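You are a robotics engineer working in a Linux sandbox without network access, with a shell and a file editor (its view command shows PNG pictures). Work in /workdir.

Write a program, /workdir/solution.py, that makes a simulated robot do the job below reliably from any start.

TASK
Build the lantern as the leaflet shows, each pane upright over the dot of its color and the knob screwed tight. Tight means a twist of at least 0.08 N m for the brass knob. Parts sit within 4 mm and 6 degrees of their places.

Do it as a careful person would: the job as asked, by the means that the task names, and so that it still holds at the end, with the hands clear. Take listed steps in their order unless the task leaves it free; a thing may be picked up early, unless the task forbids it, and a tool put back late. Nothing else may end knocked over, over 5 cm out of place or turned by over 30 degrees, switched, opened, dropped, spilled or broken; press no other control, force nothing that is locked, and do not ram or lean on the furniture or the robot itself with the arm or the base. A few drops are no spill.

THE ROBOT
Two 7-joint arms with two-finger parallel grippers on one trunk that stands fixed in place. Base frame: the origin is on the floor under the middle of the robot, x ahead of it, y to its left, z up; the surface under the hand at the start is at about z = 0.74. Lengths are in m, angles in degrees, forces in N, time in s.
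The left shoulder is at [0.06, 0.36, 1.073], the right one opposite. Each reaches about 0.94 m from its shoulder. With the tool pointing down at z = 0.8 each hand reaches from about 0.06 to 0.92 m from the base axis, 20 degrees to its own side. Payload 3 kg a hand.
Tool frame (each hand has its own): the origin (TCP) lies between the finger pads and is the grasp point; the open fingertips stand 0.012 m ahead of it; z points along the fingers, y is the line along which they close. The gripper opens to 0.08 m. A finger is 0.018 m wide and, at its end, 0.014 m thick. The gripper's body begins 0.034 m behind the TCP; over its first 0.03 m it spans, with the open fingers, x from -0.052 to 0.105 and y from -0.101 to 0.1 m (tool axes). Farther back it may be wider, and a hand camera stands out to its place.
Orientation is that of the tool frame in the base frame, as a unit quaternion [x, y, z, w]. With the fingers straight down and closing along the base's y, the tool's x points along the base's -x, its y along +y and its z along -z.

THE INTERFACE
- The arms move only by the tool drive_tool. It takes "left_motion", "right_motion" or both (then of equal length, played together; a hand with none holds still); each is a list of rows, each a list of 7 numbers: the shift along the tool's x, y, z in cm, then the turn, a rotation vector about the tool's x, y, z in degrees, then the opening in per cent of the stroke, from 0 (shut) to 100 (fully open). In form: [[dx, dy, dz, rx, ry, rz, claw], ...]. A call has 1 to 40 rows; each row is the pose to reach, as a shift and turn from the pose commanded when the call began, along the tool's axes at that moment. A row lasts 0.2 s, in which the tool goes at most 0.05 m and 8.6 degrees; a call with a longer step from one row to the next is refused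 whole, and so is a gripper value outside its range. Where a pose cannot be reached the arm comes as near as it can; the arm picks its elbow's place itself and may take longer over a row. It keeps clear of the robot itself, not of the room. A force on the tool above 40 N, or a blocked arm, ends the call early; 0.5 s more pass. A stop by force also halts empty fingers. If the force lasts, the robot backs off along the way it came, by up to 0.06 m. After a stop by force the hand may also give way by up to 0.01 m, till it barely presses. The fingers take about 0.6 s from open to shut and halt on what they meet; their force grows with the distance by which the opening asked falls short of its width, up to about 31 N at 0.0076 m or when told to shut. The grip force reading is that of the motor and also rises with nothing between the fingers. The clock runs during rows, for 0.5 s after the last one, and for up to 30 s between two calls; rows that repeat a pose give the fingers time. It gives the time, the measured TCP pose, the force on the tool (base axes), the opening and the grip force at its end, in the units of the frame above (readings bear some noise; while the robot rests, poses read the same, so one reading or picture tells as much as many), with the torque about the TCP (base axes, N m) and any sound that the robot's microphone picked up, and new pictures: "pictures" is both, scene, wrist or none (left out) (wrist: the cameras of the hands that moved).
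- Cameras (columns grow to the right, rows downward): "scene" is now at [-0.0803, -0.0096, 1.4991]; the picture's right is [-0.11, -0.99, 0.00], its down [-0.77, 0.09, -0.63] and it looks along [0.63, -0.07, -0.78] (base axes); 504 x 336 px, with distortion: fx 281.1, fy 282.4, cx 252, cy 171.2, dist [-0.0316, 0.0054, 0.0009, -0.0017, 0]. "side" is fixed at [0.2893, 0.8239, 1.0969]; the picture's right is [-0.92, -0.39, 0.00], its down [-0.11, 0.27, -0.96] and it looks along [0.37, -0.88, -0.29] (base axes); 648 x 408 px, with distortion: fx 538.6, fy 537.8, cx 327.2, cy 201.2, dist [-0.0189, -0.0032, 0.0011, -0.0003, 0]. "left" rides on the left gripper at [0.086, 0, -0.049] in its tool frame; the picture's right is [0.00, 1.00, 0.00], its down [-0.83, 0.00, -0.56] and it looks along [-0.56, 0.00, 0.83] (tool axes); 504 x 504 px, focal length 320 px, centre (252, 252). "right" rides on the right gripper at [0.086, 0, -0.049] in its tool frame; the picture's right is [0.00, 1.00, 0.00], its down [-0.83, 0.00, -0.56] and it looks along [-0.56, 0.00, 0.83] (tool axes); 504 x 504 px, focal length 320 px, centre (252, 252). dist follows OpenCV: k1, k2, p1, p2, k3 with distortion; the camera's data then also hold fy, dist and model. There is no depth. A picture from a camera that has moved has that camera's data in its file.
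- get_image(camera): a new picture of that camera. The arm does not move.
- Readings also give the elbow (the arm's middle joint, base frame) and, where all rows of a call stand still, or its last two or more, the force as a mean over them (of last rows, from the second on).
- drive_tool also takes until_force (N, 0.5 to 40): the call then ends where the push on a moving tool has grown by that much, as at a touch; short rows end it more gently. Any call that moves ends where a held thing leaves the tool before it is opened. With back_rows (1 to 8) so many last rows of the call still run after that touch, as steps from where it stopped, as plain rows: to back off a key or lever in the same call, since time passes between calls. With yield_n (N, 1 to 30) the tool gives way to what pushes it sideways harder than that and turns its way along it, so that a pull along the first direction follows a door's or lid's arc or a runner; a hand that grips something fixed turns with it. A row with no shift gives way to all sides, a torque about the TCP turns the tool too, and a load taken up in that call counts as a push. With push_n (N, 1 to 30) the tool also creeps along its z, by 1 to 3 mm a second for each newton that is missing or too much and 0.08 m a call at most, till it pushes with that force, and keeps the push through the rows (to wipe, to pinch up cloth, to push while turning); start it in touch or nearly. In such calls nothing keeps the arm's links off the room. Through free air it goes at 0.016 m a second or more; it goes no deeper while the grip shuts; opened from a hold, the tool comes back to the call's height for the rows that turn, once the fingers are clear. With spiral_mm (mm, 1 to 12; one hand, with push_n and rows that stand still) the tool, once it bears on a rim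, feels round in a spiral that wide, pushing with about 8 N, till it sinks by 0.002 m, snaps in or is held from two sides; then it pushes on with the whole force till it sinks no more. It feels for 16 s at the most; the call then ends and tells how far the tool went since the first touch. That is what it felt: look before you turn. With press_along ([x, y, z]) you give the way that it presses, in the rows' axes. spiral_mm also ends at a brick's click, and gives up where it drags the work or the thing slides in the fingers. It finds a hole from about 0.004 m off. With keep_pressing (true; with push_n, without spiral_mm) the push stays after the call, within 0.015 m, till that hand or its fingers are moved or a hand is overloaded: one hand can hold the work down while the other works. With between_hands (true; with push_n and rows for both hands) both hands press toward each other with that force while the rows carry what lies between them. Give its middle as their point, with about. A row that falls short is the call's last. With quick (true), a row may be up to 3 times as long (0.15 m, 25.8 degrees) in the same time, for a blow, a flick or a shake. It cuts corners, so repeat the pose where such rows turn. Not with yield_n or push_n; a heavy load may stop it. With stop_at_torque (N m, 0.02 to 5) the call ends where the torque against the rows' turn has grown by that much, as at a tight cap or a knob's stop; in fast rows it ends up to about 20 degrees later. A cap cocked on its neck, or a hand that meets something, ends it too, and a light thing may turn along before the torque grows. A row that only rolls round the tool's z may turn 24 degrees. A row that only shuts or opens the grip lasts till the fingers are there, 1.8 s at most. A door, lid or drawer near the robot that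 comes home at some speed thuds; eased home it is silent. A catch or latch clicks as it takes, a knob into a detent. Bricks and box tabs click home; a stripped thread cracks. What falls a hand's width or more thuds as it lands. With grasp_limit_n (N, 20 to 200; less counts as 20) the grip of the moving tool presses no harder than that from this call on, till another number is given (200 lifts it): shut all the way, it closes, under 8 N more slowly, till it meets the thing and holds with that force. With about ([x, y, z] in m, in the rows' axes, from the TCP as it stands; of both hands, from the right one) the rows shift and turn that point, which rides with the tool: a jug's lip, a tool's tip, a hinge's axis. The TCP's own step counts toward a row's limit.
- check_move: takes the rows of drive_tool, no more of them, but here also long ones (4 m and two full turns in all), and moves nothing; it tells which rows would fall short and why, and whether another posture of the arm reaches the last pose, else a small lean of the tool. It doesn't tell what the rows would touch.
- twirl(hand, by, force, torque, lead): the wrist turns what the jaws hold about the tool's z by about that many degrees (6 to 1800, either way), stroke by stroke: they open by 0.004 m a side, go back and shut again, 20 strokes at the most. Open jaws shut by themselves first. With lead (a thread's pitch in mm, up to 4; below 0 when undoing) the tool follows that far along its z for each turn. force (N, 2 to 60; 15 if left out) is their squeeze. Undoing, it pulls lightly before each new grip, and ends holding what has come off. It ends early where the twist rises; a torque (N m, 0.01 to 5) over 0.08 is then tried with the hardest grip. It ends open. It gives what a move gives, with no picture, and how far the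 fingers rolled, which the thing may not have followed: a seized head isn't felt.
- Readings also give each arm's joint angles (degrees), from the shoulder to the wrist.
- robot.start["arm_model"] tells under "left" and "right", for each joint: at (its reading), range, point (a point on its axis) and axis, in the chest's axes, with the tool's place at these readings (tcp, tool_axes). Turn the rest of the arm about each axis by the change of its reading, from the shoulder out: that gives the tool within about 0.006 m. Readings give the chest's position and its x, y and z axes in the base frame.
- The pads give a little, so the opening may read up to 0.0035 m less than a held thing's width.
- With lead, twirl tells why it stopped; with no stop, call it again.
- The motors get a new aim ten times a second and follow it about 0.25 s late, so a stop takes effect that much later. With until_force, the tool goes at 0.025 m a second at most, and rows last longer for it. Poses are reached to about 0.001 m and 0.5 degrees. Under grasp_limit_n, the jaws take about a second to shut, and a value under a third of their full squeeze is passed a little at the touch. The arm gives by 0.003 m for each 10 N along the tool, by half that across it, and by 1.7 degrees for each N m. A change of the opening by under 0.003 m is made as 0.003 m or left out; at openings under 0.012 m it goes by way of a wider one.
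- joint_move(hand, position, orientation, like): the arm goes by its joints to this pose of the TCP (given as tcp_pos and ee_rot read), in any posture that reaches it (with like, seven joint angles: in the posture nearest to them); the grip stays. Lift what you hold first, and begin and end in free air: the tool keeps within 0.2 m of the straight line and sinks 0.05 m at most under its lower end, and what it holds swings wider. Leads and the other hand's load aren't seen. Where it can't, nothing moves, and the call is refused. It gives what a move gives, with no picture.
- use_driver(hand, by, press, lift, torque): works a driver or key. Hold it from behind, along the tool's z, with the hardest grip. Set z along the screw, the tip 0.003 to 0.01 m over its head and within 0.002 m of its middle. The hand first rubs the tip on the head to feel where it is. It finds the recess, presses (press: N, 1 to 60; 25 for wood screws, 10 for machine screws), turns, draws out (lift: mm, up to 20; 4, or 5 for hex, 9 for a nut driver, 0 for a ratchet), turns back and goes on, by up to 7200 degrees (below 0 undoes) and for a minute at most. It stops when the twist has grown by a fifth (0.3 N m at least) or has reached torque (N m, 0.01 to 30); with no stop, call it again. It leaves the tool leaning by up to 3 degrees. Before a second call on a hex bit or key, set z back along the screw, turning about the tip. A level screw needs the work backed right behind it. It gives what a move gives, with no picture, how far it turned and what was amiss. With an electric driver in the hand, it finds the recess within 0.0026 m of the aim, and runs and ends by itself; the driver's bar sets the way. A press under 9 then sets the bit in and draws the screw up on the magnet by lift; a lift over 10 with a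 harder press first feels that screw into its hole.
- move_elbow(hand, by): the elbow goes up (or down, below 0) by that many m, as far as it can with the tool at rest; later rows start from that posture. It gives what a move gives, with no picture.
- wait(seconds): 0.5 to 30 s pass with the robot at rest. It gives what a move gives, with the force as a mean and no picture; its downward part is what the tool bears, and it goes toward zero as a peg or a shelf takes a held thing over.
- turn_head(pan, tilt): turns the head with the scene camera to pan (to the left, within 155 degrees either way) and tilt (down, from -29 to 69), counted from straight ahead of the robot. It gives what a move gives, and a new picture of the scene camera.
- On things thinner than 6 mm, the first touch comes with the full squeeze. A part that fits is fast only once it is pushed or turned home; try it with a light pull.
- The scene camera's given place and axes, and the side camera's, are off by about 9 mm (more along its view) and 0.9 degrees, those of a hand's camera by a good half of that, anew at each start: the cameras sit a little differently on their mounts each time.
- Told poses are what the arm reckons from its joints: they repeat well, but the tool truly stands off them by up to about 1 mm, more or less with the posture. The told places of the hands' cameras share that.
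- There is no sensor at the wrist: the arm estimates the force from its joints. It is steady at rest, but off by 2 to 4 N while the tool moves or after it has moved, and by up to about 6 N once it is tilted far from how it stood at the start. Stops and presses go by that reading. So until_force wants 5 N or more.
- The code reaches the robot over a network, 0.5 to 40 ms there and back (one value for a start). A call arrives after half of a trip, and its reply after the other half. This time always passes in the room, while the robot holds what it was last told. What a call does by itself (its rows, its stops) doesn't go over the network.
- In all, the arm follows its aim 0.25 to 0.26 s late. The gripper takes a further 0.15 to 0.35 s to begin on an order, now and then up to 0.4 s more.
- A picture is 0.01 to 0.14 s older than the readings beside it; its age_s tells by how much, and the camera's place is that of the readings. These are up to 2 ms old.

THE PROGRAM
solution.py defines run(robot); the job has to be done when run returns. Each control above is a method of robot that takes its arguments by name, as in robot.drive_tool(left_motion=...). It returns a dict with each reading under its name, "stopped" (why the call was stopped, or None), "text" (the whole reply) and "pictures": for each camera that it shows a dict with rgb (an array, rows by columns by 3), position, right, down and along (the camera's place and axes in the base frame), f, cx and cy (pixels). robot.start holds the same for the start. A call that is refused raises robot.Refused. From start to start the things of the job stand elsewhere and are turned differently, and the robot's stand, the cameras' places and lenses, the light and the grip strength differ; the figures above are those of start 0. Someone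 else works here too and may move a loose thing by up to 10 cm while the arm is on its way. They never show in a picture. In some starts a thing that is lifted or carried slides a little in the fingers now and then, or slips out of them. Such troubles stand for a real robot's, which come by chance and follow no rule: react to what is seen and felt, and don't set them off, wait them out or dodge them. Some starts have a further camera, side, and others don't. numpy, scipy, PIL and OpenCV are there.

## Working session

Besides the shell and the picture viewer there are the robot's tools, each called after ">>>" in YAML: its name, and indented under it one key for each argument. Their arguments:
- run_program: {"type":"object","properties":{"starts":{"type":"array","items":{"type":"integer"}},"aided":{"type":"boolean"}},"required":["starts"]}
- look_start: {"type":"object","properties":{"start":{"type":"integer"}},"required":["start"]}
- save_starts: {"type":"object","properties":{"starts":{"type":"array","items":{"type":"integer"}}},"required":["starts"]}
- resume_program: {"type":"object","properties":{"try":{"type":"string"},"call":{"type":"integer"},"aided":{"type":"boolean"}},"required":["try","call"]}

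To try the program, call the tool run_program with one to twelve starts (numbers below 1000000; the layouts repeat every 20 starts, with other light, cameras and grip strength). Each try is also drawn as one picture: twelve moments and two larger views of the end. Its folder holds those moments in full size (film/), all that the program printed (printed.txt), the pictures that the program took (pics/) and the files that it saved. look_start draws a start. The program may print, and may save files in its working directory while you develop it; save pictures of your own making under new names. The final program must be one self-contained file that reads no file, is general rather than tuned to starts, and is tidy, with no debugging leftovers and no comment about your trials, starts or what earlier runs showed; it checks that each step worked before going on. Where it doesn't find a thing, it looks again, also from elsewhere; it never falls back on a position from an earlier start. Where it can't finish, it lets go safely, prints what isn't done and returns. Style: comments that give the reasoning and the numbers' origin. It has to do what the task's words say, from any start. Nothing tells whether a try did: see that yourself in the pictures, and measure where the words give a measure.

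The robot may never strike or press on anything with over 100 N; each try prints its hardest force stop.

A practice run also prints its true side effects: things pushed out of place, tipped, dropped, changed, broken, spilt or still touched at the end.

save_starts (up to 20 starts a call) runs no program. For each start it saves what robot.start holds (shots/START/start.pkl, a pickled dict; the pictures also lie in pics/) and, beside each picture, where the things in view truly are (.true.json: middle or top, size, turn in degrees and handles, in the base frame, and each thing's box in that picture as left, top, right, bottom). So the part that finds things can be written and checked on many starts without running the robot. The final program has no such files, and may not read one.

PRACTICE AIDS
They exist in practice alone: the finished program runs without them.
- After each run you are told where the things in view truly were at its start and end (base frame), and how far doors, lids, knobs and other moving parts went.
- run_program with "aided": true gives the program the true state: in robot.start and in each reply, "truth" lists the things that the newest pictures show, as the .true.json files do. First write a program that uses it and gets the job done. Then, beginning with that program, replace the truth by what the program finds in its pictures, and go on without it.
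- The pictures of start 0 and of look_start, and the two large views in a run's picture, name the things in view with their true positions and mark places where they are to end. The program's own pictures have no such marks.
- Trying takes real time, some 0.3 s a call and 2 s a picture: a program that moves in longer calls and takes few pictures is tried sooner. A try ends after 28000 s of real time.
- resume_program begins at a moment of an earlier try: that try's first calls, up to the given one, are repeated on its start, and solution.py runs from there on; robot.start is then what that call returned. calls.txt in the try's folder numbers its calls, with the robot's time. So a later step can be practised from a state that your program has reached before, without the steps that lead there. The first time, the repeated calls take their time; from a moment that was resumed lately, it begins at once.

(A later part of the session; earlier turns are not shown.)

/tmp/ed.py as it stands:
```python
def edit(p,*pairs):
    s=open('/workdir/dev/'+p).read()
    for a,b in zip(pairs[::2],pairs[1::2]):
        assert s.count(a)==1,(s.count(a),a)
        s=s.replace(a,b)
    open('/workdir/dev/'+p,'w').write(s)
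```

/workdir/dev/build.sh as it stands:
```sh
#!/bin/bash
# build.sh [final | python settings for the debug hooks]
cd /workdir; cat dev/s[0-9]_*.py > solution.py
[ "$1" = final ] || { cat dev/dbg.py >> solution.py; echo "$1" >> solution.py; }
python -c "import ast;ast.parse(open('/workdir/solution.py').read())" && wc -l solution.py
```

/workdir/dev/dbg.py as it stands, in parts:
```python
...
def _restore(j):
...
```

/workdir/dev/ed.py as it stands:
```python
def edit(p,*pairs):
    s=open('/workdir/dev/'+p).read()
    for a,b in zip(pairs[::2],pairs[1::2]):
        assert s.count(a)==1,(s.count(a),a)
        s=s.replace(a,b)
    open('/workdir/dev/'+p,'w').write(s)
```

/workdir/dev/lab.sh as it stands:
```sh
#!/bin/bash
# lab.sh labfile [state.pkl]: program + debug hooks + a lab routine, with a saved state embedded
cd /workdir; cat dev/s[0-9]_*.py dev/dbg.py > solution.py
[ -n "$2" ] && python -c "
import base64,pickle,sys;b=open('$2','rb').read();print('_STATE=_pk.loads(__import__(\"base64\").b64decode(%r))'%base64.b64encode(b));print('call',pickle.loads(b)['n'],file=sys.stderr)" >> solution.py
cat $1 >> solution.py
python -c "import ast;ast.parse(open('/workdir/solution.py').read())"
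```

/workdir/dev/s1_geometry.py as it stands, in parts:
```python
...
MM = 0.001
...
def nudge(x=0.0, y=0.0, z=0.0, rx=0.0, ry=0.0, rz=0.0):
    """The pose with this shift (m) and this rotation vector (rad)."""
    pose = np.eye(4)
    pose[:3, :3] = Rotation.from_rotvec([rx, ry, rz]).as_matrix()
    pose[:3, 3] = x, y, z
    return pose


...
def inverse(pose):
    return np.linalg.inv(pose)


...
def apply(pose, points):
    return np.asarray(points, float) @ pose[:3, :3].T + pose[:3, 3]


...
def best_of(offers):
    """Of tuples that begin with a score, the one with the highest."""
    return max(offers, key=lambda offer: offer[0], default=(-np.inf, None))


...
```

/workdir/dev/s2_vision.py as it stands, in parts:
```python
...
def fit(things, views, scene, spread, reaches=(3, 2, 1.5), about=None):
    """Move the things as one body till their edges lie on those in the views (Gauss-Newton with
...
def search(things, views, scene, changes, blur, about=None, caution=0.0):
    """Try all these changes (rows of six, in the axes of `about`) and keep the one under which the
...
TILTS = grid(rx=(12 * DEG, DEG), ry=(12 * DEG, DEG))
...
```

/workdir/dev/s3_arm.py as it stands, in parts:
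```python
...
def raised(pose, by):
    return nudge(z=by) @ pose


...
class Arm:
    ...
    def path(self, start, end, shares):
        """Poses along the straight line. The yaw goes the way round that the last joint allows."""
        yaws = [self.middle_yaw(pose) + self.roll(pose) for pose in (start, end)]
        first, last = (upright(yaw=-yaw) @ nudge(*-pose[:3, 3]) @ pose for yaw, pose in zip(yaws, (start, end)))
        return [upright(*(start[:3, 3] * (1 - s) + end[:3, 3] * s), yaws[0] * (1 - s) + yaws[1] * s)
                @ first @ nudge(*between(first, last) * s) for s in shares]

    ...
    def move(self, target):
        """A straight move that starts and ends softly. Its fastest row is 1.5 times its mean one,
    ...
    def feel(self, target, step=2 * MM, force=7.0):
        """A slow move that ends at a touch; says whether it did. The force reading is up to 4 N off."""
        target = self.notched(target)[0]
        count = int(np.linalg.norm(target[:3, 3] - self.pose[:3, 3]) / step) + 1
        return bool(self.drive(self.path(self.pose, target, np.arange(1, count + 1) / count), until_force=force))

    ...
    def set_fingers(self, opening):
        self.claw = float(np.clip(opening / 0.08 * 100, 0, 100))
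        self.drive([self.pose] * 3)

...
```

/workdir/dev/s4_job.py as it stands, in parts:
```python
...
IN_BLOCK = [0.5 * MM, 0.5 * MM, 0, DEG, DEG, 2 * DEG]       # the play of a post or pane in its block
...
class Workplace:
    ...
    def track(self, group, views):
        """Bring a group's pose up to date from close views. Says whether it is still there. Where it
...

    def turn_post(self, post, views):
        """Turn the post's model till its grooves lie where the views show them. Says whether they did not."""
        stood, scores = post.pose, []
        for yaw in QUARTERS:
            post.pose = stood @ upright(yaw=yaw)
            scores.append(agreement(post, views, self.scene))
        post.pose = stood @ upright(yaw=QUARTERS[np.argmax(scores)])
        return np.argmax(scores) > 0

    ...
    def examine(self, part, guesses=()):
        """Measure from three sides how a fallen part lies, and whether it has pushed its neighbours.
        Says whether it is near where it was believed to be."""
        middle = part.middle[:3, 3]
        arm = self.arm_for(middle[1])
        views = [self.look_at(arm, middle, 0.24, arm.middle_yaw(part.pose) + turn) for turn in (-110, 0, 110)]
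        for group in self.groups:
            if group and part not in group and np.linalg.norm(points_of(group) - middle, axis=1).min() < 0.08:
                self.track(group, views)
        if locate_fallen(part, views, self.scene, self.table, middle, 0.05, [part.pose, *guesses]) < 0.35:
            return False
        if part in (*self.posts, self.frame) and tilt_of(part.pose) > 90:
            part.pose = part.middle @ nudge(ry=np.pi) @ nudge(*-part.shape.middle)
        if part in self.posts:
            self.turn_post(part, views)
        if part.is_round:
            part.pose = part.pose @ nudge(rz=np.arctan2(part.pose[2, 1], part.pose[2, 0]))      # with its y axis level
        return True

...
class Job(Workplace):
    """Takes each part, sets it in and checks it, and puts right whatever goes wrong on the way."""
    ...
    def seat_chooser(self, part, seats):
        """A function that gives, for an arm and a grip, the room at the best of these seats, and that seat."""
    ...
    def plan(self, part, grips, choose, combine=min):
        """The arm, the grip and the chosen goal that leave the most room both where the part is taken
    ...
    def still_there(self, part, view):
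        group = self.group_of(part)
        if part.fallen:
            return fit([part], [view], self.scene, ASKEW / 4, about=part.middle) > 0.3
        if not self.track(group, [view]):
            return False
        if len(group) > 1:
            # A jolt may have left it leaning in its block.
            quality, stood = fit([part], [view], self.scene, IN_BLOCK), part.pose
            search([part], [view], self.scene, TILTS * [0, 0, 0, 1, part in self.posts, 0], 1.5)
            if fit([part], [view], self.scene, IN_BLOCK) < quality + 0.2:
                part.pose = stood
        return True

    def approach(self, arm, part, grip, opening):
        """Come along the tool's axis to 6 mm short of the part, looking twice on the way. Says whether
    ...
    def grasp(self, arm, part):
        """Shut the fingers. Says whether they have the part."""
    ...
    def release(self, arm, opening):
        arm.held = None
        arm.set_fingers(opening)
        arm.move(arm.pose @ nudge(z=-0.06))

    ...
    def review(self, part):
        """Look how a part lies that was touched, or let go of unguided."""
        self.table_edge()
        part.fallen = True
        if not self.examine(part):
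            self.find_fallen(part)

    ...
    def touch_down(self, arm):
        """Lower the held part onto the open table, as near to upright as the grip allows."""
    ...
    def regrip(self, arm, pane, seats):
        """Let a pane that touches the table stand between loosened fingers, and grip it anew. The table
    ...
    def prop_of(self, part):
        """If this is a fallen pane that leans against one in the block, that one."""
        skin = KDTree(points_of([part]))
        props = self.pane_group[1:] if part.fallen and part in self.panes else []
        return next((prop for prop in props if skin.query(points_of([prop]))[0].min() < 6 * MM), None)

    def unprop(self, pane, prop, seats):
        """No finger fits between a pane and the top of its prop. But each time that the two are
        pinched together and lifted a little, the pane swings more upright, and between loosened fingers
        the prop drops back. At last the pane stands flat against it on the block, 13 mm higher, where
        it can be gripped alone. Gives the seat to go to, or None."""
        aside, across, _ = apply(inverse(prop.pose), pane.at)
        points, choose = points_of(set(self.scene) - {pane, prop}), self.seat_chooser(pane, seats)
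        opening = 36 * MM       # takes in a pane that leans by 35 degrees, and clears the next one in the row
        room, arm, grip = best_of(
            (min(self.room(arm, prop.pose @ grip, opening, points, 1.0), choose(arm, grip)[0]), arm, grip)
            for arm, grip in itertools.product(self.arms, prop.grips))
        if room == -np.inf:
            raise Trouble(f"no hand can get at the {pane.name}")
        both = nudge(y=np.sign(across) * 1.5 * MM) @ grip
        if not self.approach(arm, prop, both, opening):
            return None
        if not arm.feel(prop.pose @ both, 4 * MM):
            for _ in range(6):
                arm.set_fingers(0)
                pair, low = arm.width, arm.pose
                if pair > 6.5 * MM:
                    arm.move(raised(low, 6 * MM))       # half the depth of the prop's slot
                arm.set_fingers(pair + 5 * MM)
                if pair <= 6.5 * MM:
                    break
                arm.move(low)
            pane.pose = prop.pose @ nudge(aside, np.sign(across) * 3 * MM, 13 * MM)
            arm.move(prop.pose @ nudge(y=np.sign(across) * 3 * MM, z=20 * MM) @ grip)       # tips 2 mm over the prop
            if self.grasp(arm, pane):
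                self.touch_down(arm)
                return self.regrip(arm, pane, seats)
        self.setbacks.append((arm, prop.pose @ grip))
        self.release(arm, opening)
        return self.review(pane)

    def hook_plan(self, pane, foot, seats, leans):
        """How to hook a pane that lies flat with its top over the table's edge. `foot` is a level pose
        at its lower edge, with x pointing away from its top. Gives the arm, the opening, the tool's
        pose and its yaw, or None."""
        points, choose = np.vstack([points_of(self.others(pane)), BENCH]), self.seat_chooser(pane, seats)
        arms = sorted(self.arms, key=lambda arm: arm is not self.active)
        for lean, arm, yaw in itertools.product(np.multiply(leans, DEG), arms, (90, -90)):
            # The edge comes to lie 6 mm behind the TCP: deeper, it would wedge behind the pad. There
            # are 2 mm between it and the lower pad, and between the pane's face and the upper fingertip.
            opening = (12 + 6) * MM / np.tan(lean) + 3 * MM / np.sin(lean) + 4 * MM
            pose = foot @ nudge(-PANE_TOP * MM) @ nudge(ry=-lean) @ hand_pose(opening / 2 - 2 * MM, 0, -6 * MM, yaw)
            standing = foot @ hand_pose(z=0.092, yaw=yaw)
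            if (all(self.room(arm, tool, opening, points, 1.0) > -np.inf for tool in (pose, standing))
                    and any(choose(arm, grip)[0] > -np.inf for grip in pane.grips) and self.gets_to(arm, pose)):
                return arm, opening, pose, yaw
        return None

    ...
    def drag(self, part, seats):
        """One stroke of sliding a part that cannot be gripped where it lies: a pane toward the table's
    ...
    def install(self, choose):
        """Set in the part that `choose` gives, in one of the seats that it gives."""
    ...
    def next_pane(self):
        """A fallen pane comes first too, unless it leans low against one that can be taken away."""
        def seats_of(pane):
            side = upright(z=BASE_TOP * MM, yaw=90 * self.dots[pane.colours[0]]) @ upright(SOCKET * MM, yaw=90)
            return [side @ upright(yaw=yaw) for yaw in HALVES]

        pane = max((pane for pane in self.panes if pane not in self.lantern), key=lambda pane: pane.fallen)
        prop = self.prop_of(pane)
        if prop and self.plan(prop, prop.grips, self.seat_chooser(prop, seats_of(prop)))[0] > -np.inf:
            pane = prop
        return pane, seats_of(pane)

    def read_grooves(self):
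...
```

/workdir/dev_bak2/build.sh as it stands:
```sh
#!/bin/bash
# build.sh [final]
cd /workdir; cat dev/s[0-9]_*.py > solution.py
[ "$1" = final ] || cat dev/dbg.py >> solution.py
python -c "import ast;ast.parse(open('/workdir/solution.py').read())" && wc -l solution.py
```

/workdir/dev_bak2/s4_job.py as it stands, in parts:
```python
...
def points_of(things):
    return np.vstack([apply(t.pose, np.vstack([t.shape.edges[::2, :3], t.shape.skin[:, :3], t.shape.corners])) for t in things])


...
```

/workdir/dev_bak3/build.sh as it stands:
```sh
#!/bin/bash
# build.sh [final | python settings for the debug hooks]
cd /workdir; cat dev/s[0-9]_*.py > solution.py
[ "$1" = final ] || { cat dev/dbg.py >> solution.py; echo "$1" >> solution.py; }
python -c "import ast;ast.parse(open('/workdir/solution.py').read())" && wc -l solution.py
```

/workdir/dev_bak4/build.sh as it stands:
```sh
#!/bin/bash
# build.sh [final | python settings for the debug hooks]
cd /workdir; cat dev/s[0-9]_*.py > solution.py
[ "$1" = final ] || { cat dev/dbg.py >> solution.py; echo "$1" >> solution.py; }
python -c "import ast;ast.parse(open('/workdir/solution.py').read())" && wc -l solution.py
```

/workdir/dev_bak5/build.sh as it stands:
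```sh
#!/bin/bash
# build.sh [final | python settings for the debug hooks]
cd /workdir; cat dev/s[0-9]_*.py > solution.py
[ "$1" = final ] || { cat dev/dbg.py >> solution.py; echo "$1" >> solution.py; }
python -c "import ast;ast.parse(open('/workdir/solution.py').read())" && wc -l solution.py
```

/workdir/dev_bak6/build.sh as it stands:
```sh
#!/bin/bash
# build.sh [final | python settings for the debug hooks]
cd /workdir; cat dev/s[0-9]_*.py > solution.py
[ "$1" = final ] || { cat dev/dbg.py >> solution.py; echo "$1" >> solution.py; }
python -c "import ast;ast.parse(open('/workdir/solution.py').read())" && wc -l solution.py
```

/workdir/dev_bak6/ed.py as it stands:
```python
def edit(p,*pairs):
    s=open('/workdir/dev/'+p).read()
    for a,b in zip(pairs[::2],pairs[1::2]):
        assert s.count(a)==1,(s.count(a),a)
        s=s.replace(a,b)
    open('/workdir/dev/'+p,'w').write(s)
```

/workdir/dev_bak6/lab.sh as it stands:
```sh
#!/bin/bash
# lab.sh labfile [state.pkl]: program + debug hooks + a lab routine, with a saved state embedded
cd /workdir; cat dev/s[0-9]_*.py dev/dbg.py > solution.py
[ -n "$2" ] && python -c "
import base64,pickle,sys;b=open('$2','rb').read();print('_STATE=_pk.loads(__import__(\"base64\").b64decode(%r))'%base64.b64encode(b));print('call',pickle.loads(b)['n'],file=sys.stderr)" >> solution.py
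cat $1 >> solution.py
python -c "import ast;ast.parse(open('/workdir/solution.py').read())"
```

>>> run_program:
  starts: [128,129,130,131,132,133,134,135]

```text
start 128: the program ran to its end; ended at 924 s after 566 calls; force stops 0; side effects: none; picture: runs/068_start128/film.png
truly, at the start (base frame, m): lantern base middle [0.541, 0.1, 0.752], turned -30.0 degrees; brass cup middle [0.382, 0.178, 0.75], turned 78.0 degrees; battery tea light middle [0.348, 0.071, 0.763], turned 5.0 degrees; grooved post middle [0.616, 0.407, 0.807], turned -84.0 degrees; grooved post middle [0.621, 0.358, 0.807], turned -174.0 degrees; grooved post middle [0.626, 0.308, 0.807], turned -84.0 degrees; grooved post middle [0.631, 0.258, 0.807], turned -174.0 degrees; red heart pane middle [0.601, -0.225, 0.794], turned -88.0 degrees; yellow star pane middle [0.521, -0.227, 0.794], turned -88.0 degrees; green fir pane middle [0.641, -0.223, 0.794], turned -88.0 degrees; blue flower pane middle [0.561, -0.226, 0.794], turned -88.0 degrees; top frame middle [0.405, 0.325, 0.749], turned -45.0 degrees; copper roof middle [0.406, -0.334, 0.771], turned 21.0 degrees; brass knob middle [0.653, -0.089, 0.755], turned -96.0 degrees; pane block middle [0.581, -0.225, 0.749], turned -88.0 degrees; post block middle [0.624, 0.333, 0.75], turned -84.0 degrees
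truly, at the end (base frame, m): lantern base middle [0.542, 0.099, 0.752], turned -30.0 degrees; brass cup middle [0.542, 0.099, 0.768], turned 79.0 degrees; battery tea light middle [0.542, 0.099, 0.785], turned 20.0 degrees; grooved post middle [0.605, 0.117, 0.809], turned 150.0 degrees; grooved post middle [0.559, 0.037, 0.809], turned 60.0 degrees; grooved post middle [0.479, 0.083, 0.809], turned -30.0 degrees; grooved post middle [0.525, 0.162, 0.809], turned -120.0 degrees; red heart pane middle [0.518, 0.06, 0.813], turned -30.0 degrees; yellow star pane middle [0.581, 0.076, 0.813], turned -120.0 degrees; green fir pane middle [0.565, 0.139, 0.813], turned -30.0 degrees; blue flower pane middle [0.501, 0.122, 0.813], turned -120.0 degrees; top frame middle [0.542, 0.1, 0.872], turned -30.0 degrees; copper roof middle [0.541, 0.099, 0.904], turned 60.0 degrees; brass knob middle [0.541, 0.099, 0.941], turned -96.0 degrees; post block middle [0.624, 0.332, 0.75], turned -84.0 degrees; pane block middle [0.581, -0.225, 0.749], turned -89.0 degrees
The lantern is built, and its knob is tight.
#65 INJECT red pane 1.1 [0.60 -0.23 0.99]; #74 FOUND red pane at [0.600 -0.222 0.800] tilt 10; notook; #112 moved knob 96; notook

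start 129: the program ran to its end; ended at 965 s after 584 calls; force stops 0; side effects: none; picture: runs/068_start129/film.png
truly, at the start (base frame, m): lantern base middle [0.541, 0.142, 0.752], turned -3.0 degrees; brass cup middle [0.501, 0.379, 0.75], turned 0.0 degrees; battery tea light middle [0.374, 0.06, 0.763], turned -100.0 degrees; grooved post middle [0.638, 0.469, 0.807], turned -81.0 degrees; grooved post middle [0.646, 0.42, 0.807], turned -171.0 degrees; grooved post middle [0.653, 0.37, 0.807], turned -81.0 degrees; grooved post middle [0.661, 0.321, 0.807], turned -171.0 degrees; red heart pane middle [0.6, -0.13, 0.794], turned -76.0 degrees; yellow star pane middle [0.523, -0.149, 0.794], turned -76.0 degrees; green fir pane middle [0.639, -0.12, 0.794], turned -76.0 degrees; blue flower pane middle [0.561, -0.139, 0.794], turned -76.0 degrees; top frame middle [0.373, 0.344, 0.749], turned 99.0 degrees; copper roof middle [0.343, -0.242, 0.771], turned -22.0 degrees; brass knob middle [0.453, 0.019, 0.755], turned -164.0 degrees; pane block middle [0.581, -0.135, 0.749], turned -76.0 degrees; post block middle [0.65, 0.395, 0.75], turned -81.0 degrees
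truly, at the end (base frame, m): lantern base middle [0.541, 0.143, 0.752], turned -3.0 degrees; brass cup middle [0.542, 0.143, 0.768], turned -18.0 degrees; battery tea light middle [0.542, 0.143, 0.785], turned -118.0 degrees; grooved post middle [0.493, 0.099, 0.809], turned -3.0 degrees; grooved post middle [0.585, 0.094, 0.809], turned 87.0 degrees; grooved post middle [0.498, 0.191, 0.809], turned -93.0 degrees; grooved post middle [0.59, 0.186, 0.809], turned 177.0 degrees; red heart pane middle [0.539, 0.097, 0.813], turned -3.0 degrees; yellow star pane middle [0.588, 0.141, 0.813], turned -93.0 degrees; green fir pane middle [0.545, 0.189, 0.813], turned -3.0 degrees; blue flower pane middle [0.496, 0.146, 0.813], turned -94.0 degrees; top frame middle [0.541, 0.143, 0.872], turned 87.0 degrees; copper roof middle [0.542, 0.143, 0.904], turned -3.0 degrees; brass knob middle [0.542, 0.143, 0.941], turned -137.0 degrees; post block middle [0.65, 0.395, 0.75], turned -82.0 degrees
The lantern is built, and its knob is tight.
#52 INJECT yellow pane 1.6 [0.52 -0.15 0.99]; #61 FOUND yellow pane at [0.519 -0.151 0.794] tilt 7; #73 LOWER blue pane short 107.2; #76 LOWER blue pane short 106.8; #77 set blue tilt 0; #78 regrip [-0.4 -0.3 92.6]

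start 130: the program ran to its end; ended at 841 s after 509 calls; force stops 0; side effects: none; picture: runs/068_start130/film.png
truly, at the start (base frame, m): lantern base middle [0.677, -0.016, 0.752], turned -91.0 degrees; brass cup middle [0.483, 0.01, 0.75], turned 103.0 degrees; battery tea light middle [0.54, -0.096, 0.763], turned -96.0 degrees; grooved post middle [0.695, 0.246, 0.807], turned -89.0 degrees; grooved post middle [0.696, 0.196, 0.807], turned -179.0 degrees; grooved post middle [0.697, 0.146, 0.807], turned -89.0 degrees; grooved post middle [0.699, 0.096, 0.807], turned -179.0 degrees; red heart pane middle [0.658, -0.275, 0.794], turned -125.0 degrees; yellow star pane middle [0.593, -0.229, 0.794], turned -125.0 degrees; green fir pane middle [0.691, -0.298, 0.794], turned -125.0 degrees; blue flower pane middle [0.626, -0.252, 0.794], turned -125.0 degrees; top frame middle [0.531, 0.201, 0.749], turned -96.0 degrees; copper roof middle [0.664, -0.504, 0.771], turned 45.0 degrees; brass knob middle [0.433, -0.276, 0.755], turned 107.0 degrees; post block middle [0.697, 0.171, 0.75], turned -89.0 degrees; pane block middle [0.642, -0.264, 0.749], turned -125.0 degrees
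truly, at the end (base frame, m): lantern base middle [0.677, -0.016, 0.752], turned -91.0 degrees; brass cup middle [0.677, -0.016, 0.768], turned 88.0 degrees; battery tea light middle [0.678, -0.016, 0.785], turned -97.0 degrees; grooved post middle [0.63, -0.061, 0.809], turned -1.0 degrees; grooved post middle [0.724, 0.028, 0.809], turned 179.0 degrees; grooved post middle [0.632, 0.03, 0.809], turned -91.0 degrees; grooved post middle [0.722, -0.063, 0.809], turned 89.0 degrees; red heart pane middle [0.631, -0.015, 0.813], turned -91.0 degrees; yellow star pane middle [0.675, -0.062, 0.813], turned 179.0 degrees; green fir pane middle [0.723, -0.017, 0.813], turned -91.0 degrees; blue flower pane middle [0.677, 0.03, 0.813], turned 179.0 degrees; top frame middle [0.677, -0.016, 0.872], turned -91.0 degrees; copper roof middle [0.677, -0.016, 0.904], turned 89.0 degrees; brass knob middle [0.677, -0.016, 0.941], turned 120.0 degrees
The lantern is built, and its knob is tight.
#66 LOWER red pane short 107.8

start 131: the program ran to its end; ended at 969 s after 582 calls; force stops 0; side effects: none; picture: runs/068_start131/film.png
truly, at the start (base frame, m): lantern base middle [0.54, -0.12, 0.752], turned 140.0 degrees; brass cup middle [0.547, 0.023, 0.75], turned -74.0 degrees; battery tea light middle [0.711, -0.161, 0.763], turned 159.0 degrees; grooved post middle [0.699, 0.197, 0.807], turned -87.0 degrees; grooved post middle [0.701, 0.147, 0.807], turned -177.0 degrees; grooved post middle [0.703, 0.098, 0.807], turned -87.0 degrees; grooved post middle [0.706, 0.048, 0.807], turned -177.0 degrees; red heart pane middle [0.679, -0.366, 0.794], turned -96.0 degrees; yellow star pane middle [0.6, -0.357, 0.794], turned -96.0 degrees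; green fir pane middle [0.719, -0.371, 0.794], turned -96.0 degrees; blue flower pane middle [0.64, -0.362, 0.794], turned -96.0 degrees; top frame middle [0.493, 0.214, 0.749], turned 154.0 degrees; copper roof middle [0.482, -0.463, 0.771], turned -110.0 degrees; brass knob middle [0.397, -0.076, 0.755], turned 177.0 degrees; pane block middle [0.66, -0.364, 0.749], turned -96.0 degrees
truly, at the end (base frame, m): lantern base middle [0.54, -0.12, 0.752], turned 139.0 degrees; brass cup middle [0.54, -0.12, 0.768], turned -85.0 degrees; battery tea light middle [0.541, -0.119, 0.785], turned 164.0 degrees; grooved post middle [0.475, -0.125, 0.809], turned -41.0 degrees; grooved post middle [0.605, -0.115, 0.809], turned 139.0 degrees; grooved post middle [0.535, -0.055, 0.809], turned -130.0 degrees; grooved post middle [0.545, -0.185, 0.809], turned 49.0 degrees; red heart pane middle [0.57, -0.084, 0.813], turned -41.0 degrees; yellow star pane middle [0.505, -0.089, 0.813], turned -131.0 degrees; green fir pane middle [0.51, -0.154, 0.813], turned -41.0 degrees; blue flower pane middle [0.575, -0.149, 0.813], turned -130.0 degrees; top frame middle [0.54, -0.12, 0.872], turned 50.0 degrees; copper roof middle [0.54, -0.119, 0.904], turned -130.0 degrees; brass knob middle [0.54, -0.119, 0.941], turned 122.0 degrees; pane block middle [0.661, -0.364, 0.749], turned -96.0 degrees
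The lantern is built, and its knob is tight.
#60 INJECT red pane 1.7 [0.65 -0.29 0.99]; #69 FOUND red pane at [0.676 -0.354 0.808] tilt 0; #83 INJECT yellow pane 1.6 [0.60 -0.36 0.99]; #90 FOUND yellow pane at [0.606 -0.360 0.800] tilt 12

start 132: the program ran to its end; ended at 464 s after 317 calls; force stops 0; side effects: none; picture: runs/068_start132/film.png
truly, at the start (base frame, m): lantern base middle [0.437, 0.015, 0.752], turned 156.0 degrees; brass cup middle [0.448, 0.164, 0.75], turned 173.0 degrees; battery tea light middle [0.694, -0.114, 0.763], turned -154.0 degrees; grooved post middle [0.644, 0.241, 0.807], turned -80.0 degrees; grooved post middle [0.652, 0.191, 0.807], turned -170.0 degrees; grooved post middle [0.661, 0.142, 0.807], turned -80.0 degrees; grooved post middle [0.669, 0.093, 0.807], turned -170.0 degrees; red heart pane middle [0.535, -0.179, 0.794], turned -103.0 degrees; yellow star pane middle [0.457, -0.161, 0.794], turned -103.0 degrees; green fir pane middle [0.574, -0.188, 0.794], turned -103.0 degrees; blue flower pane middle [0.496, -0.17, 0.794], turned -103.0 degrees; top frame middle [0.435, 0.388, 0.749], turned -164.0 degrees; copper roof middle [0.439, -0.451, 0.771], turned -9.0 degrees; brass knob middle [0.653, -0.035, 0.755], turned 14.0 degrees; post block middle [0.657, 0.167, 0.75], turned -80.0 degrees; pane block middle [0.515, -0.174, 0.749], turned -103.0 degrees
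truly, at the end (base frame, m): lantern base middle [0.437, 0.015, 0.752], turned 156.0 degrees; brass cup middle [0.438, 0.015, 0.768], turned 164.0 degrees; battery tea light middle [0.438, 0.015, 0.785], turned -43.0 degrees; grooved post middle [0.377, -0.008, 0.809], turned -24.0 degrees; grooved post middle [0.46, -0.046, 0.809], turned 66.0 degrees; grooved post middle [0.415, 0.076, 0.809], turned -114.0 degrees; grooved post middle [0.498, 0.038, 0.809], turned 156.0 degrees; red heart pane middle [0.531, -0.178, 0.794], turned -103.0 degrees; yellow star pane middle [0.457, -0.161, 0.794], turned -103.0 degrees; green fir pane middle [0.553, -0.175, 0.8], turned -103.0 degrees; blue flower pane middle [0.501, -0.171, 0.794], turned -103.0 degrees; top frame middle [0.435, 0.388, 0.749], turned -164.0 degrees; copper roof middle [0.439, -0.451, 0.771], turned -9.0 degrees; brass knob middle [0.653, -0.035, 0.755], turned 14.0 degrees
Stopped: no hand can get at the green pane.
Not set in: green pane, red pane, blue pane, yellow pane, top frame, roof, knob.
#51 INJECT green pane 1.1 [0.57 -0.19 0.99]; #60 FOUND green pane at [0.554 -0.176 0.799] tilt 29; #65 unprop False

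start 133: the program ran to its end; ended at 1434 s after 829 calls; force stops 0; side effects: none; picture: runs/068_start133/film.png
truly, at the start (base frame, m): lantern base middle [0.688, -0.024, 0.752], turned 1.0 degrees; brass cup middle [0.7, 0.108, 0.75], turned 12.0 degrees; battery tea light middle [0.468, -0.454, 0.763], turned 94.0 degrees; grooved post middle [0.751, 0.351, 0.807], turned -120.0 degrees; grooved post middle [0.726, 0.307, 0.807], turned 150.0 degrees; grooved post middle [0.701, 0.264, 0.807], turned -120.0 degrees; grooved post middle [0.676, 0.221, 0.807], turned 150.0 degrees; red heart pane middle [0.705, -0.218, 0.794], turned -88.0 degrees; yellow star pane middle [0.625, -0.22, 0.794], turned -88.0 degrees; green fir pane middle [0.745, -0.217, 0.794], turned -88.0 degrees; blue flower pane middle [0.665, -0.219, 0.794], turned -88.0 degrees; top frame middle [0.519, 0.313, 0.749], turned 131.0 degrees; copper roof middle [0.597, -0.41, 0.771], turned 125.0 degrees; brass knob middle [0.527, -0.027, 0.755], turned -152.0 degrees; pane block middle [0.685, -0.219, 0.749], turned -88.0 degrees; post block middle [0.713, 0.286, 0.75], turned -120.0 degrees
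truly, at the end (base frame, m): lantern base middle [0.693, -0.022, 0.752], turned 3.0 degrees; brass cup middle [0.692, -0.021, 0.768], turned -18.0 degrees; battery tea light middle [0.693, -0.021, 0.785], turned 144.0 degrees; grooved post middle [0.644, 0.022, 0.809], turned 3.0 degrees; grooved post middle [0.736, 0.026, 0.809], turned -177.0 degrees; grooved post middle [0.649, -0.07, 0.809], turned 3.0 degrees; grooved post middle [0.741, -0.065, 0.809], turned 93.0 degrees; red heart pane middle [0.694, -0.068, 0.813], turned -177.0 degrees; yellow star pane middle [0.738, -0.02, 0.813], turned -87.0 degrees; green fir pane middle [0.689, 0.025, 0.813], turned -177.0 degrees; blue flower pane middle [0.646, -0.024, 0.813], turned -87.0 degrees; top frame middle [0.692, -0.021, 0.872], turned 93.0 degrees; copper roof middle [0.692, -0.021, 0.904], turned -177.0 degrees; brass knob middle [0.692, -0.021, 0.941], turned -87.0 degrees
The lantern is built, and its knob is tight.
#30 LOWER post short 15.1; #49 DROP post 4.4s [0.662 0.077 1.011] w 0.0 told; #58 FOUND post at [0.741 0.064 0.749] tilt 90; notook; notook; #76 FOUND post at [0.741 0.064 0.749] tilt 89; #76 moved post 1; notook; notook; notook; d; #94 set post tilt 1; #106 slide yellow pane 1.00 [-0.1 2.5] 0.0; #112 INJECT blue pane 1.5 [0.67 -0.22 0.99]; #119 FOUND blue pane at [0.667 -0.219 0.794] tilt 1

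start 134: the program ran to its end; ended at 841 s after 496 calls; force stops 0; side effects: none; picture: runs/068_start134/film.png
truly, at the start (base frame, m): lantern base middle [0.607, -0.001, 0.752], turned -56.0 degrees; brass cup middle [0.704, 0.223, 0.75], turned 12.0 degrees; battery tea light middle [0.426, -0.112, 0.763], turned -79.0 degrees; grooved post middle [0.527, 0.338, 0.807], turned -76.0 degrees; grooved post middle [0.539, 0.289, 0.807], turned -166.0 degrees; grooved post middle [0.551, 0.241, 0.807], turned -76.0 degrees; grooved post middle [0.563, 0.192, 0.807], turned -166.0 degrees; red heart pane middle [0.52, -0.267, 0.794], turned -69.0 degrees; yellow star pane middle [0.446, -0.296, 0.794], turned -69.0 degrees; green fir pane middle [0.558, -0.252, 0.794], turned -69.0 degrees; blue flower pane middle [0.483, -0.281, 0.794], turned -69.0 degrees; top frame middle [0.403, 0.185, 0.749], turned -88.0 degrees; copper roof middle [0.582, -0.473, 0.771], turned -19.0 degrees; brass knob middle [0.394, 0.017, 0.755], turned 14.0 degrees; pane block middle [0.502, -0.274, 0.749], turned -69.0 degrees; post block middle [0.545, 0.265, 0.75], turned -76.0 degrees
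truly, at the end (base frame, m): lantern base middle [0.606, -0.002, 0.752], turned -56.0 degrees; brass cup middle [0.606, -0.002, 0.768], turned -1.0 degrees; battery tea light middle [0.606, -0.002, 0.785], turned -75.0 degrees; grooved post middle [0.593, -0.066, 0.809], turned 34.0 degrees; grooved post middle [0.67, -0.015, 0.809], turned 124.0 degrees; grooved post middle [0.542, 0.01, 0.809], turned -57.0 degrees; grooved post middle [0.619, 0.062, 0.809], turned -146.0 degrees; red heart pane middle [0.567, -0.027, 0.813], turned -57.0 degrees; yellow star pane middle [0.631, -0.041, 0.813], turned -147.0 degrees; green fir pane middle [0.644, 0.023, 0.813], turned -57.0 degrees; blue flower pane middle [0.58, 0.036, 0.813], turned -147.0 degrees; top frame middle [0.606, -0.002, 0.872], turned -56.0 degrees; copper roof middle [0.605, -0.002, 0.904], turned -56.0 degrees; brass knob middle [0.605, -0.002, 0.941], turned 3.0 degrees; pane block middle [0.502, -0.274, 0.749], turned -69.0 degrees; post block middle [0.545, 0.265, 0.75], turned -76.0 degrees
The lantern is built, and its knob is tight.

start 135: the program ran to its end; ended at 925 s after 573 calls; force stops 0; side effects: none; picture: runs/068_start135/film.png
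truly, at the start (base frame, m): lantern base middle [0.599, -0.067, 0.752], turned 63.0 degrees; brass cup middle [0.396, -0.125, 0.75], turned -36.0 degrees; battery tea light middle [0.419, -0.52, 0.763], turned 160.0 degrees; grooved post middle [0.676, 0.264, 0.807], turned -116.0 degrees; grooved post middle [0.653, 0.219, 0.807], turned 154.0 degrees; grooved post middle [0.631, 0.175, 0.807], turned -116.0 degrees; grooved post middle [0.609, 0.13, 0.807], turned 154.0 degrees; red heart pane middle [0.598, -0.352, 0.794], turned -87.0 degrees; yellow star pane middle [0.518, -0.357, 0.794], turned -87.0 degrees; green fir pane middle [0.638, -0.35, 0.794], turned -87.0 degrees; blue flower pane middle [0.558, -0.354, 0.794], turned -87.0 degrees; top frame middle [0.432, 0.193, 0.749], turned 155.0 degrees; copper roof middle [0.423, -0.33, 0.771], turned -95.0 degrees; brass knob middle [0.456, -0.041, 0.755], turned -109.0 degrees; post block middle [0.642, 0.197, 0.75], turned -116.0 degrees; pane block middle [0.578, -0.353, 0.749], turned -87.0 degrees
truly, at the end (base frame, m): lantern base middle [0.598, -0.066, 0.752], turned 63.0 degrees; brass cup middle [0.598, -0.066, 0.768], turned -18.0 degrees; battery tea light middle [0.599, -0.066, 0.785], turned -137.0 degrees; grooved post middle [0.578, -0.004, 0.809], turned -117.0 degrees; grooved post middle [0.66, -0.045, 0.809], turned 153.0 degrees; grooved post middle [0.537, -0.086, 0.809], turned -27.0 degrees; grooved post middle [0.619, -0.128, 0.809], turned 63.0 degrees; red heart pane middle [0.639, -0.087, 0.813], turned -116.0 degrees; yellow star pane middle [0.619, -0.025, 0.813], turned -27.0 degrees; green fir pane middle [0.557, -0.045, 0.813], turned -116.0 degrees; blue flower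 pane middle [0.577, -0.107, 0.813], turned -27.0 degrees; top frame middle [0.598, -0.066, 0.872], turned 153.0 degrees; copper roof middle [0.598, -0.066, 0.904], turned -27.0 degrees; brass knob middle [0.598, -0.066, 0.941], turned 179.0 degrees; pane block middle [0.578, -0.353, 0.749], turned -86.0 degrees
The lantern is built, and its knob is tight.
#59 DROP blue pane 1.3s [0.558 -0.354 0.916] w 0.0 told; #68 FOUND blue pane at [0.563 -0.354 0.794] tilt 6; #102 moved roof 75; notook; #116 LOWER knob short 5.1
```

```bash
cd /workdir; grep -v '^.*    fit' runs/068_start132/log.txt | tail -32 | cut -c1-200; python dev/see.py 068_start132 4 450 58 59 60 61 62 63 64 65
```

```text
 323.2 #48    hold 1.00 [-0.2 -0.1 -0.3][0.02 -0.01 0.22] w 0.0181
 323.2 #48    track base True colour 0.71 [0.1 -0.4 0.1][-0.16 0.08 -0.03]
 323.2 #48    part off goal [-0.3 -0.3 20.3][-0.14 0.34 -0.45]
 326.9 #48   left feel  err [0.0 0.1 -0.1][-0.00 0.00 -0.00] F [-0.2, 1.2, 1.2] w 0.0181 post z 19.0
 328.1 #48   left feel  err [-0.1 -0.2 0.3][-0.00 0.00 -0.00] F [-0.3, 1.3, 1.4] w 0.0181 post z 9.7
 330.4 #48   left feel stopped in row 9 (left hand): touch err [-0.1 0.4 -8.0][-0.00 0.00 -0.00] F [0.0, 1.3, 1.3] w 0.0181 post z 6.7
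 330.4 #48 LOWER post short 0.1
 334.2 #49    track base True colour 0.74 [-0.2 0.1 -0.1][-0.12 0.07 0.02]
 334.2 #49    seated True [-0.0 0.2 0.2][0.15 -0.04 -0.22]
 334.2 #49  PUT post True
 334.2 #49 TAKE green pane right roll 14 lean 0/0 grip [0.0 0.0 92.0] [0.574 -0.188 0.745]
 346.7 #50    track pane block True colour 0.43 [0.1 -0.4 -0.0][0.00 0.00 -0.02]
 349.1 #51    track pane block True colour 0.42 [0.1 0.1 0.1][0.00 0.00 -0.02]
 352.3 #51   right feel  err [0.2 -0.4 -0.0][-0.00 -0.00 -0.00] F [-1.4, 1.6, 0.6] w 0.0192 
 353.8 #51   fingers 0 0.003 25.9
 353.8 #51  took True [-0.3 0.7 0.0][-0.00 0.24 -0.24]
 355.8 #51 SOUND ['heard: thud']
 357.1 #51   fingers 0 0.0 20.4
 357.1 #51 EVENT INJECT green pane 1.1 [0.57 -0.19 0.99]
 366.4 #53 edge 0.3095
 381.2 #57   locate_fallen 0.86 green pane at [0.553 -0.176 0.800] tilt 29
 406.6 #60    track pane block True colour 0.48 [0.1 -0.1 -0.4][0.00 0.00 0.08]
 406.6 #60   locate_fallen 0.90 green pane at [0.554 -0.176 0.799] tilt 29
 406.6 #60 EVENT FOUND green pane at [0.554 -0.176 0.799] tilt 29
 406.6 #60 state f60 call 290
 420.1 #61    track pane block True colour 0.52 [-0.3 -0.7 0.7][0.00 0.00 0.08]
 422.6 #62    track pane block True colour 0.74 [0.3 0.4 -0.1][0.00 0.00 -0.02]
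 424.9 #62   right feel stopped in row 3 (right hand): touch err [-0.1 -0.7 -22.0][-0.16 0.02 -0.00] F [-1.1, 0.4, 0.1] w 0.0359 
 450.3 #65    track pane block True colour 0.60 [-0.1 0.3 -0.6][0.00 0.00 0.00]
 450.3 #65   locate_fallen 0.90 green pane at [0.554 -0.176 0.800] tilt 29
 450.3 #65  review green pane at [0.554 -0.176 0.800] tilt 29
 450.3 #65 EVENT unprop False
```

View /tmp/a.png

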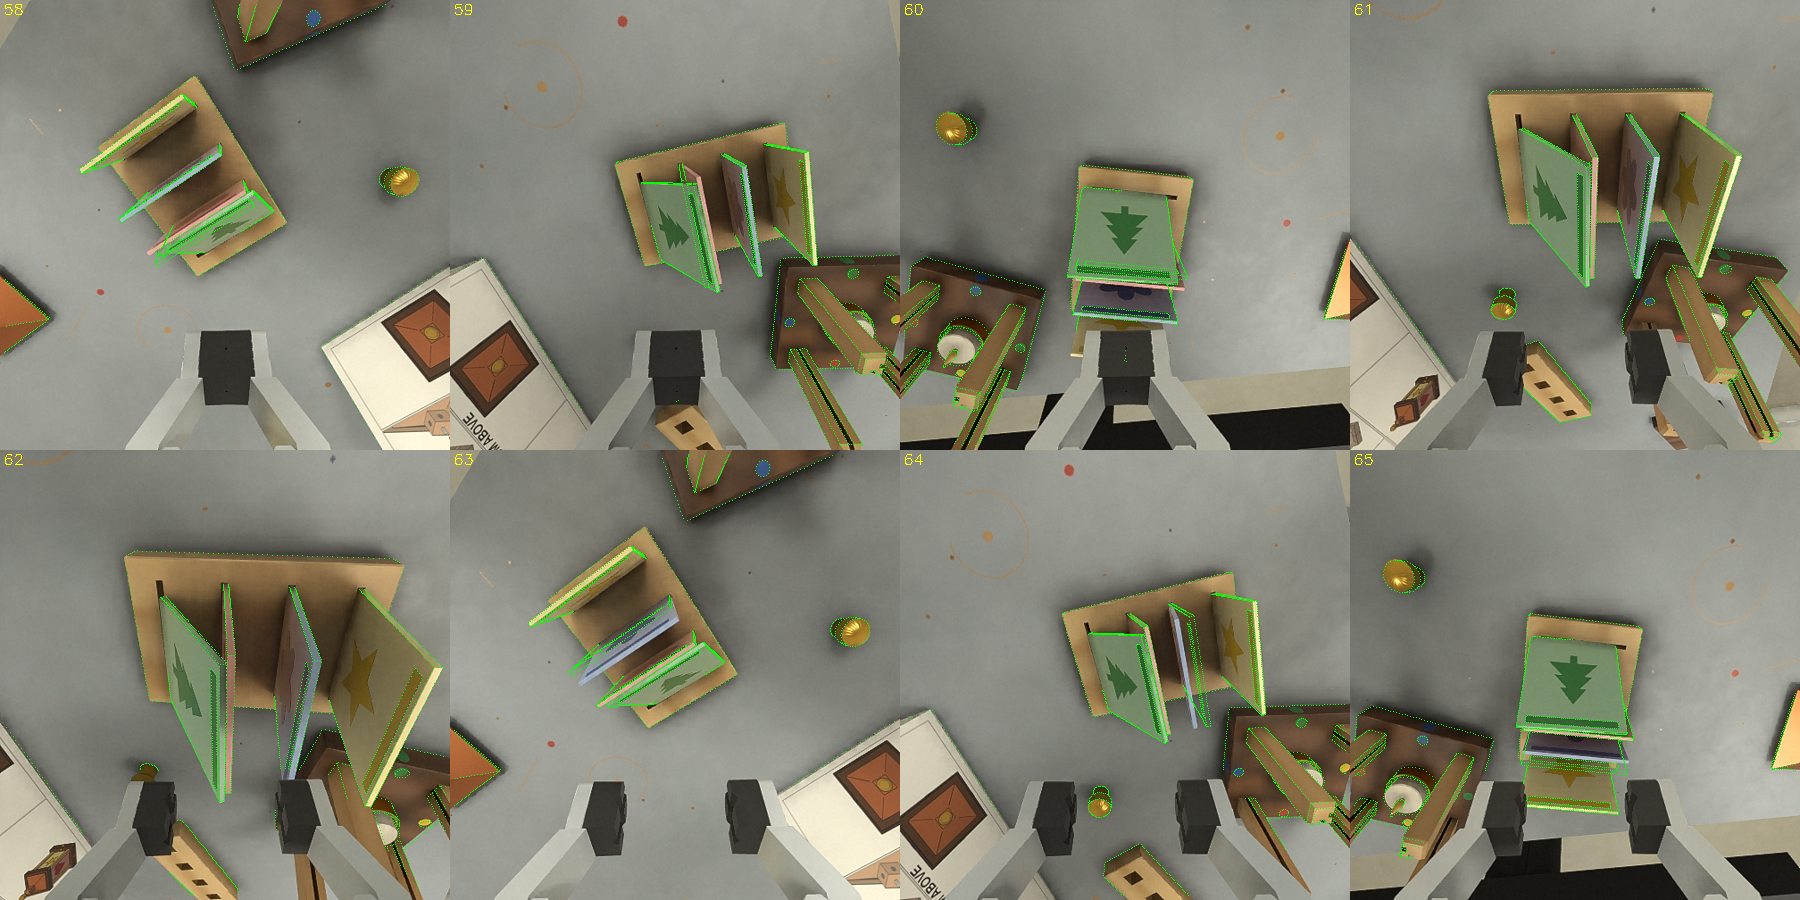

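```bash
cd /workdir; python - <<'E'
import sys; sys.path.insert(0,'dev')
from ed import edit
s=open('dev/s4_job.py').read()
a=s.index("        aside, across, _ = apply(inverse(prop.pose), pane.at)"); b=s.index("    def hook_plan(")
s=s[:a]+'''        aside, across, _ = apply(inverse(prop.pose), pane.at)
        points, choose = points_of(set(self.scene) - {pane, prop}), self.seat_chooser(pane, seats)
        # Over the 18 mm that the fingers come down, a pane that leans by 38 degrees spreads out by 14 mm.
        opening, shift = 30 * MM, nudge(y=np.sign(across) * 7 * MM)
        room, arm, grip = best_of(
            (min(self.room(arm, prop.pose @ shift @ grip, opening, points, 1.0), choose(arm, grip)[0]), arm, grip)
            for arm, grip in itertools.product(self.arms, prop.grips))
        if room == -np.inf:
            return self.drag(pane, seats)
        if not self.approach(arm, prop, shift @ grip, opening):
            return None
        low = prop.pose @ shift @ grip
        if not arm.feel(low, 4 * MM):
            for _ in range(6):
                arm.set_fingers(0)
                pair = arm.width
                arm.move(raised(arm.pose, 6 * MM * (pair > 6.5 * MM)))      # half the depth of the prop's slot
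                arm.set_fingers(pair + 5 * MM)
                if pair <= 6.5 * MM:
                    break
                arm.move(low)
            pane.pose = low @ inverse(grip) @ nudge(aside, 0, 13 * MM)
            arm.move(raised(low, 20 * MM))      # the fingertips 2 mm over the prop
            if self.grasp(arm, pane):
                self.touch_down(arm)
                return self.regrip(arm, pane, seats)
        self.setbacks.append((arm, low))
        self.release(arm, opening)
        return self.review(pane)

'''+s[b:]
open('dev/s4_job.py','w').write(s)
edit('s4_job.py',
'''        """A fallen pane comes first too, unless it leans low against one that can be taken away."""
''','''        """A fallen pane comes first too, unless it leans against one in the block: then it is the turn
        of any other that can be taken, which makes room."""
''',
'''        pane = max((pane for pane in self.panes if pane not in self.lantern), key=lambda pane: pane.fallen)
        prop = self.prop_of(pane)
        if prop and self.plan(prop, prop.grips, self.seat_chooser(prop, seats_of(prop)))[0] > -np.inf:
            pane = prop
        return pane, seats_of(pane)
''','''        def is_free(pane):
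            return self.plan(pane, pane.grips, self.seat_chooser(pane, seats_of(pane)))[0] > 0

        pane, *rest = sorted((pane for pane in self.panes if pane not in self.lantern), key=lambda pane: -pane.fallen)
        if self.prop_of(pane):
            pane = next(filter(is_free, rest), pane)
        return pane, seats_of(pane)
''',
'''        if len(group) > 1:
            # A jolt may have left it leaning in its block.
            quality, stood = fit([part], [view], self.scene, IN_BLOCK), part.pose
            search([part], [view], self.scene, TILTS * [0, 0, 0, 1, part in self.posts, 0], 1.5)
            if fit([part], [view], self.scene, IN_BLOCK) < quality + 0.2:
                part.pose = stood
        return True
''','''        if len(group) > 1:
            self.check_lean(part, [view])
        return True
''',
'''    def turn_post(self, post, views):''','''    def check_lean(self, part, views):
        """A jolt may have left a post or a pane leaning in its block."""
        quality, stood = fit([part], views, self.scene, IN_BLOCK), part.pose
        search([part], views, self.scene, TILTS * [0, 0, 0, 1, part in self.posts, 0], 1.5)
        if fit([part], views, self.scene, IN_BLOCK) < quality + 0.2:
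            part.pose = stood

    def turn_post(self, post, views):''',
'''                self.track(group, views)
        if locate_fallen''','''                self.track(group, views)
                for neighbour in group[1:] if group is not self.lantern else []:
                    self.check_lean(neighbour, views)
        if locate_fallen''')
E
cat > /tmp/l8.py <<'E'
def _LAB(robot):
    j=Job(robot); _restore(j); p=[p for p in j.panes if p.fallen][0]; j.review(p)
    while any(p not in j.lantern for p in j.panes): j.install(j.next_pane)
E
dev/lab.sh /tmp/l8.py runs/068_start132/state_f60.pkl
```

```text
call 290
```

>>> resume_program:
  try: "068_start132"
  call: 290

```text
start 132: the program ran to its end; ended at 678 s after 175 calls; force stops 0; side effects: none; picture: runs/069_start132/film.png
truly, at the start (base frame, m): lantern base middle [0.437, 0.015, 0.752], turned 156.0 degrees; brass cup middle [0.448, 0.164, 0.75], turned 173.0 degrees; battery tea light middle [0.694, -0.114, 0.763], turned -154.0 degrees; grooved post middle [0.644, 0.241, 0.807], turned -80.0 degrees; grooved post middle [0.652, 0.191, 0.807], turned -170.0 degrees; grooved post middle [0.661, 0.142, 0.807], turned -80.0 degrees; grooved post middle [0.669, 0.093, 0.807], turned -170.0 degrees; red heart pane middle [0.535, -0.179, 0.794], turned -103.0 degrees; yellow star pane middle [0.457, -0.161, 0.794], turned -103.0 degrees; green fir pane middle [0.574, -0.188, 0.794], turned -103.0 degrees; blue flower pane middle [0.496, -0.17, 0.794], turned -103.0 degrees; top frame middle [0.435, 0.388, 0.749], turned -164.0 degrees; copper roof middle [0.439, -0.451, 0.771], turned -9.0 degrees; brass knob middle [0.653, -0.035, 0.755], turned 14.0 degrees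; post block middle [0.657, 0.167, 0.75], turned -80.0 degrees; pane block middle [0.515, -0.174, 0.749], turned -103.0 degrees
truly, at the end (base frame, m): lantern base middle [0.437, 0.015, 0.752], turned 156.0 degrees; brass cup middle [0.438, 0.015, 0.768], turned 164.0 degrees; battery tea light middle [0.438, 0.015, 0.785], turned -43.0 degrees; grooved post middle [0.377, -0.008, 0.809], turned -24.0 degrees; grooved post middle [0.46, -0.046, 0.809], turned 66.0 degrees; grooved post middle [0.415, 0.076, 0.809], turned -115.0 degrees; grooved post middle [0.499, 0.038, 0.809], turned 156.0 degrees; red heart pane middle [0.457, 0.057, 0.813], turned -24.0 degrees; yellow star pane middle [0.396, 0.034, 0.813], turned -115.0 degrees; green fir pane middle [0.418, -0.026, 0.813], turned -25.0 degrees; blue flower pane middle [0.479, -0.004, 0.813], turned -114.0 degrees; top frame middle [0.435, 0.388, 0.749], turned -164.0 degrees; copper roof middle [0.439, -0.451, 0.771], turned -9.0 degrees; brass knob middle [0.653, -0.035, 0.755], turned 14.0 degrees; post block middle [0.657, 0.167, 0.75], turned -80.0 degrees; pane block middle [0.523, -0.176, 0.749], turned -103.0 degrees
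#17 slide green pane 1.00 [0.1 0.8] -0.1; #17 set gree tilt 1; #18 regrip [0.4 -0.2 91.3]; #18 unprop True
```

```bash
cd /workdir; dev/build.sh "_P.update(p=0.4,only=['cup','light','post','frame','roof','knob'],t=(1.1,4.5),salt=13)"
```

```text
2196 solution.py
```

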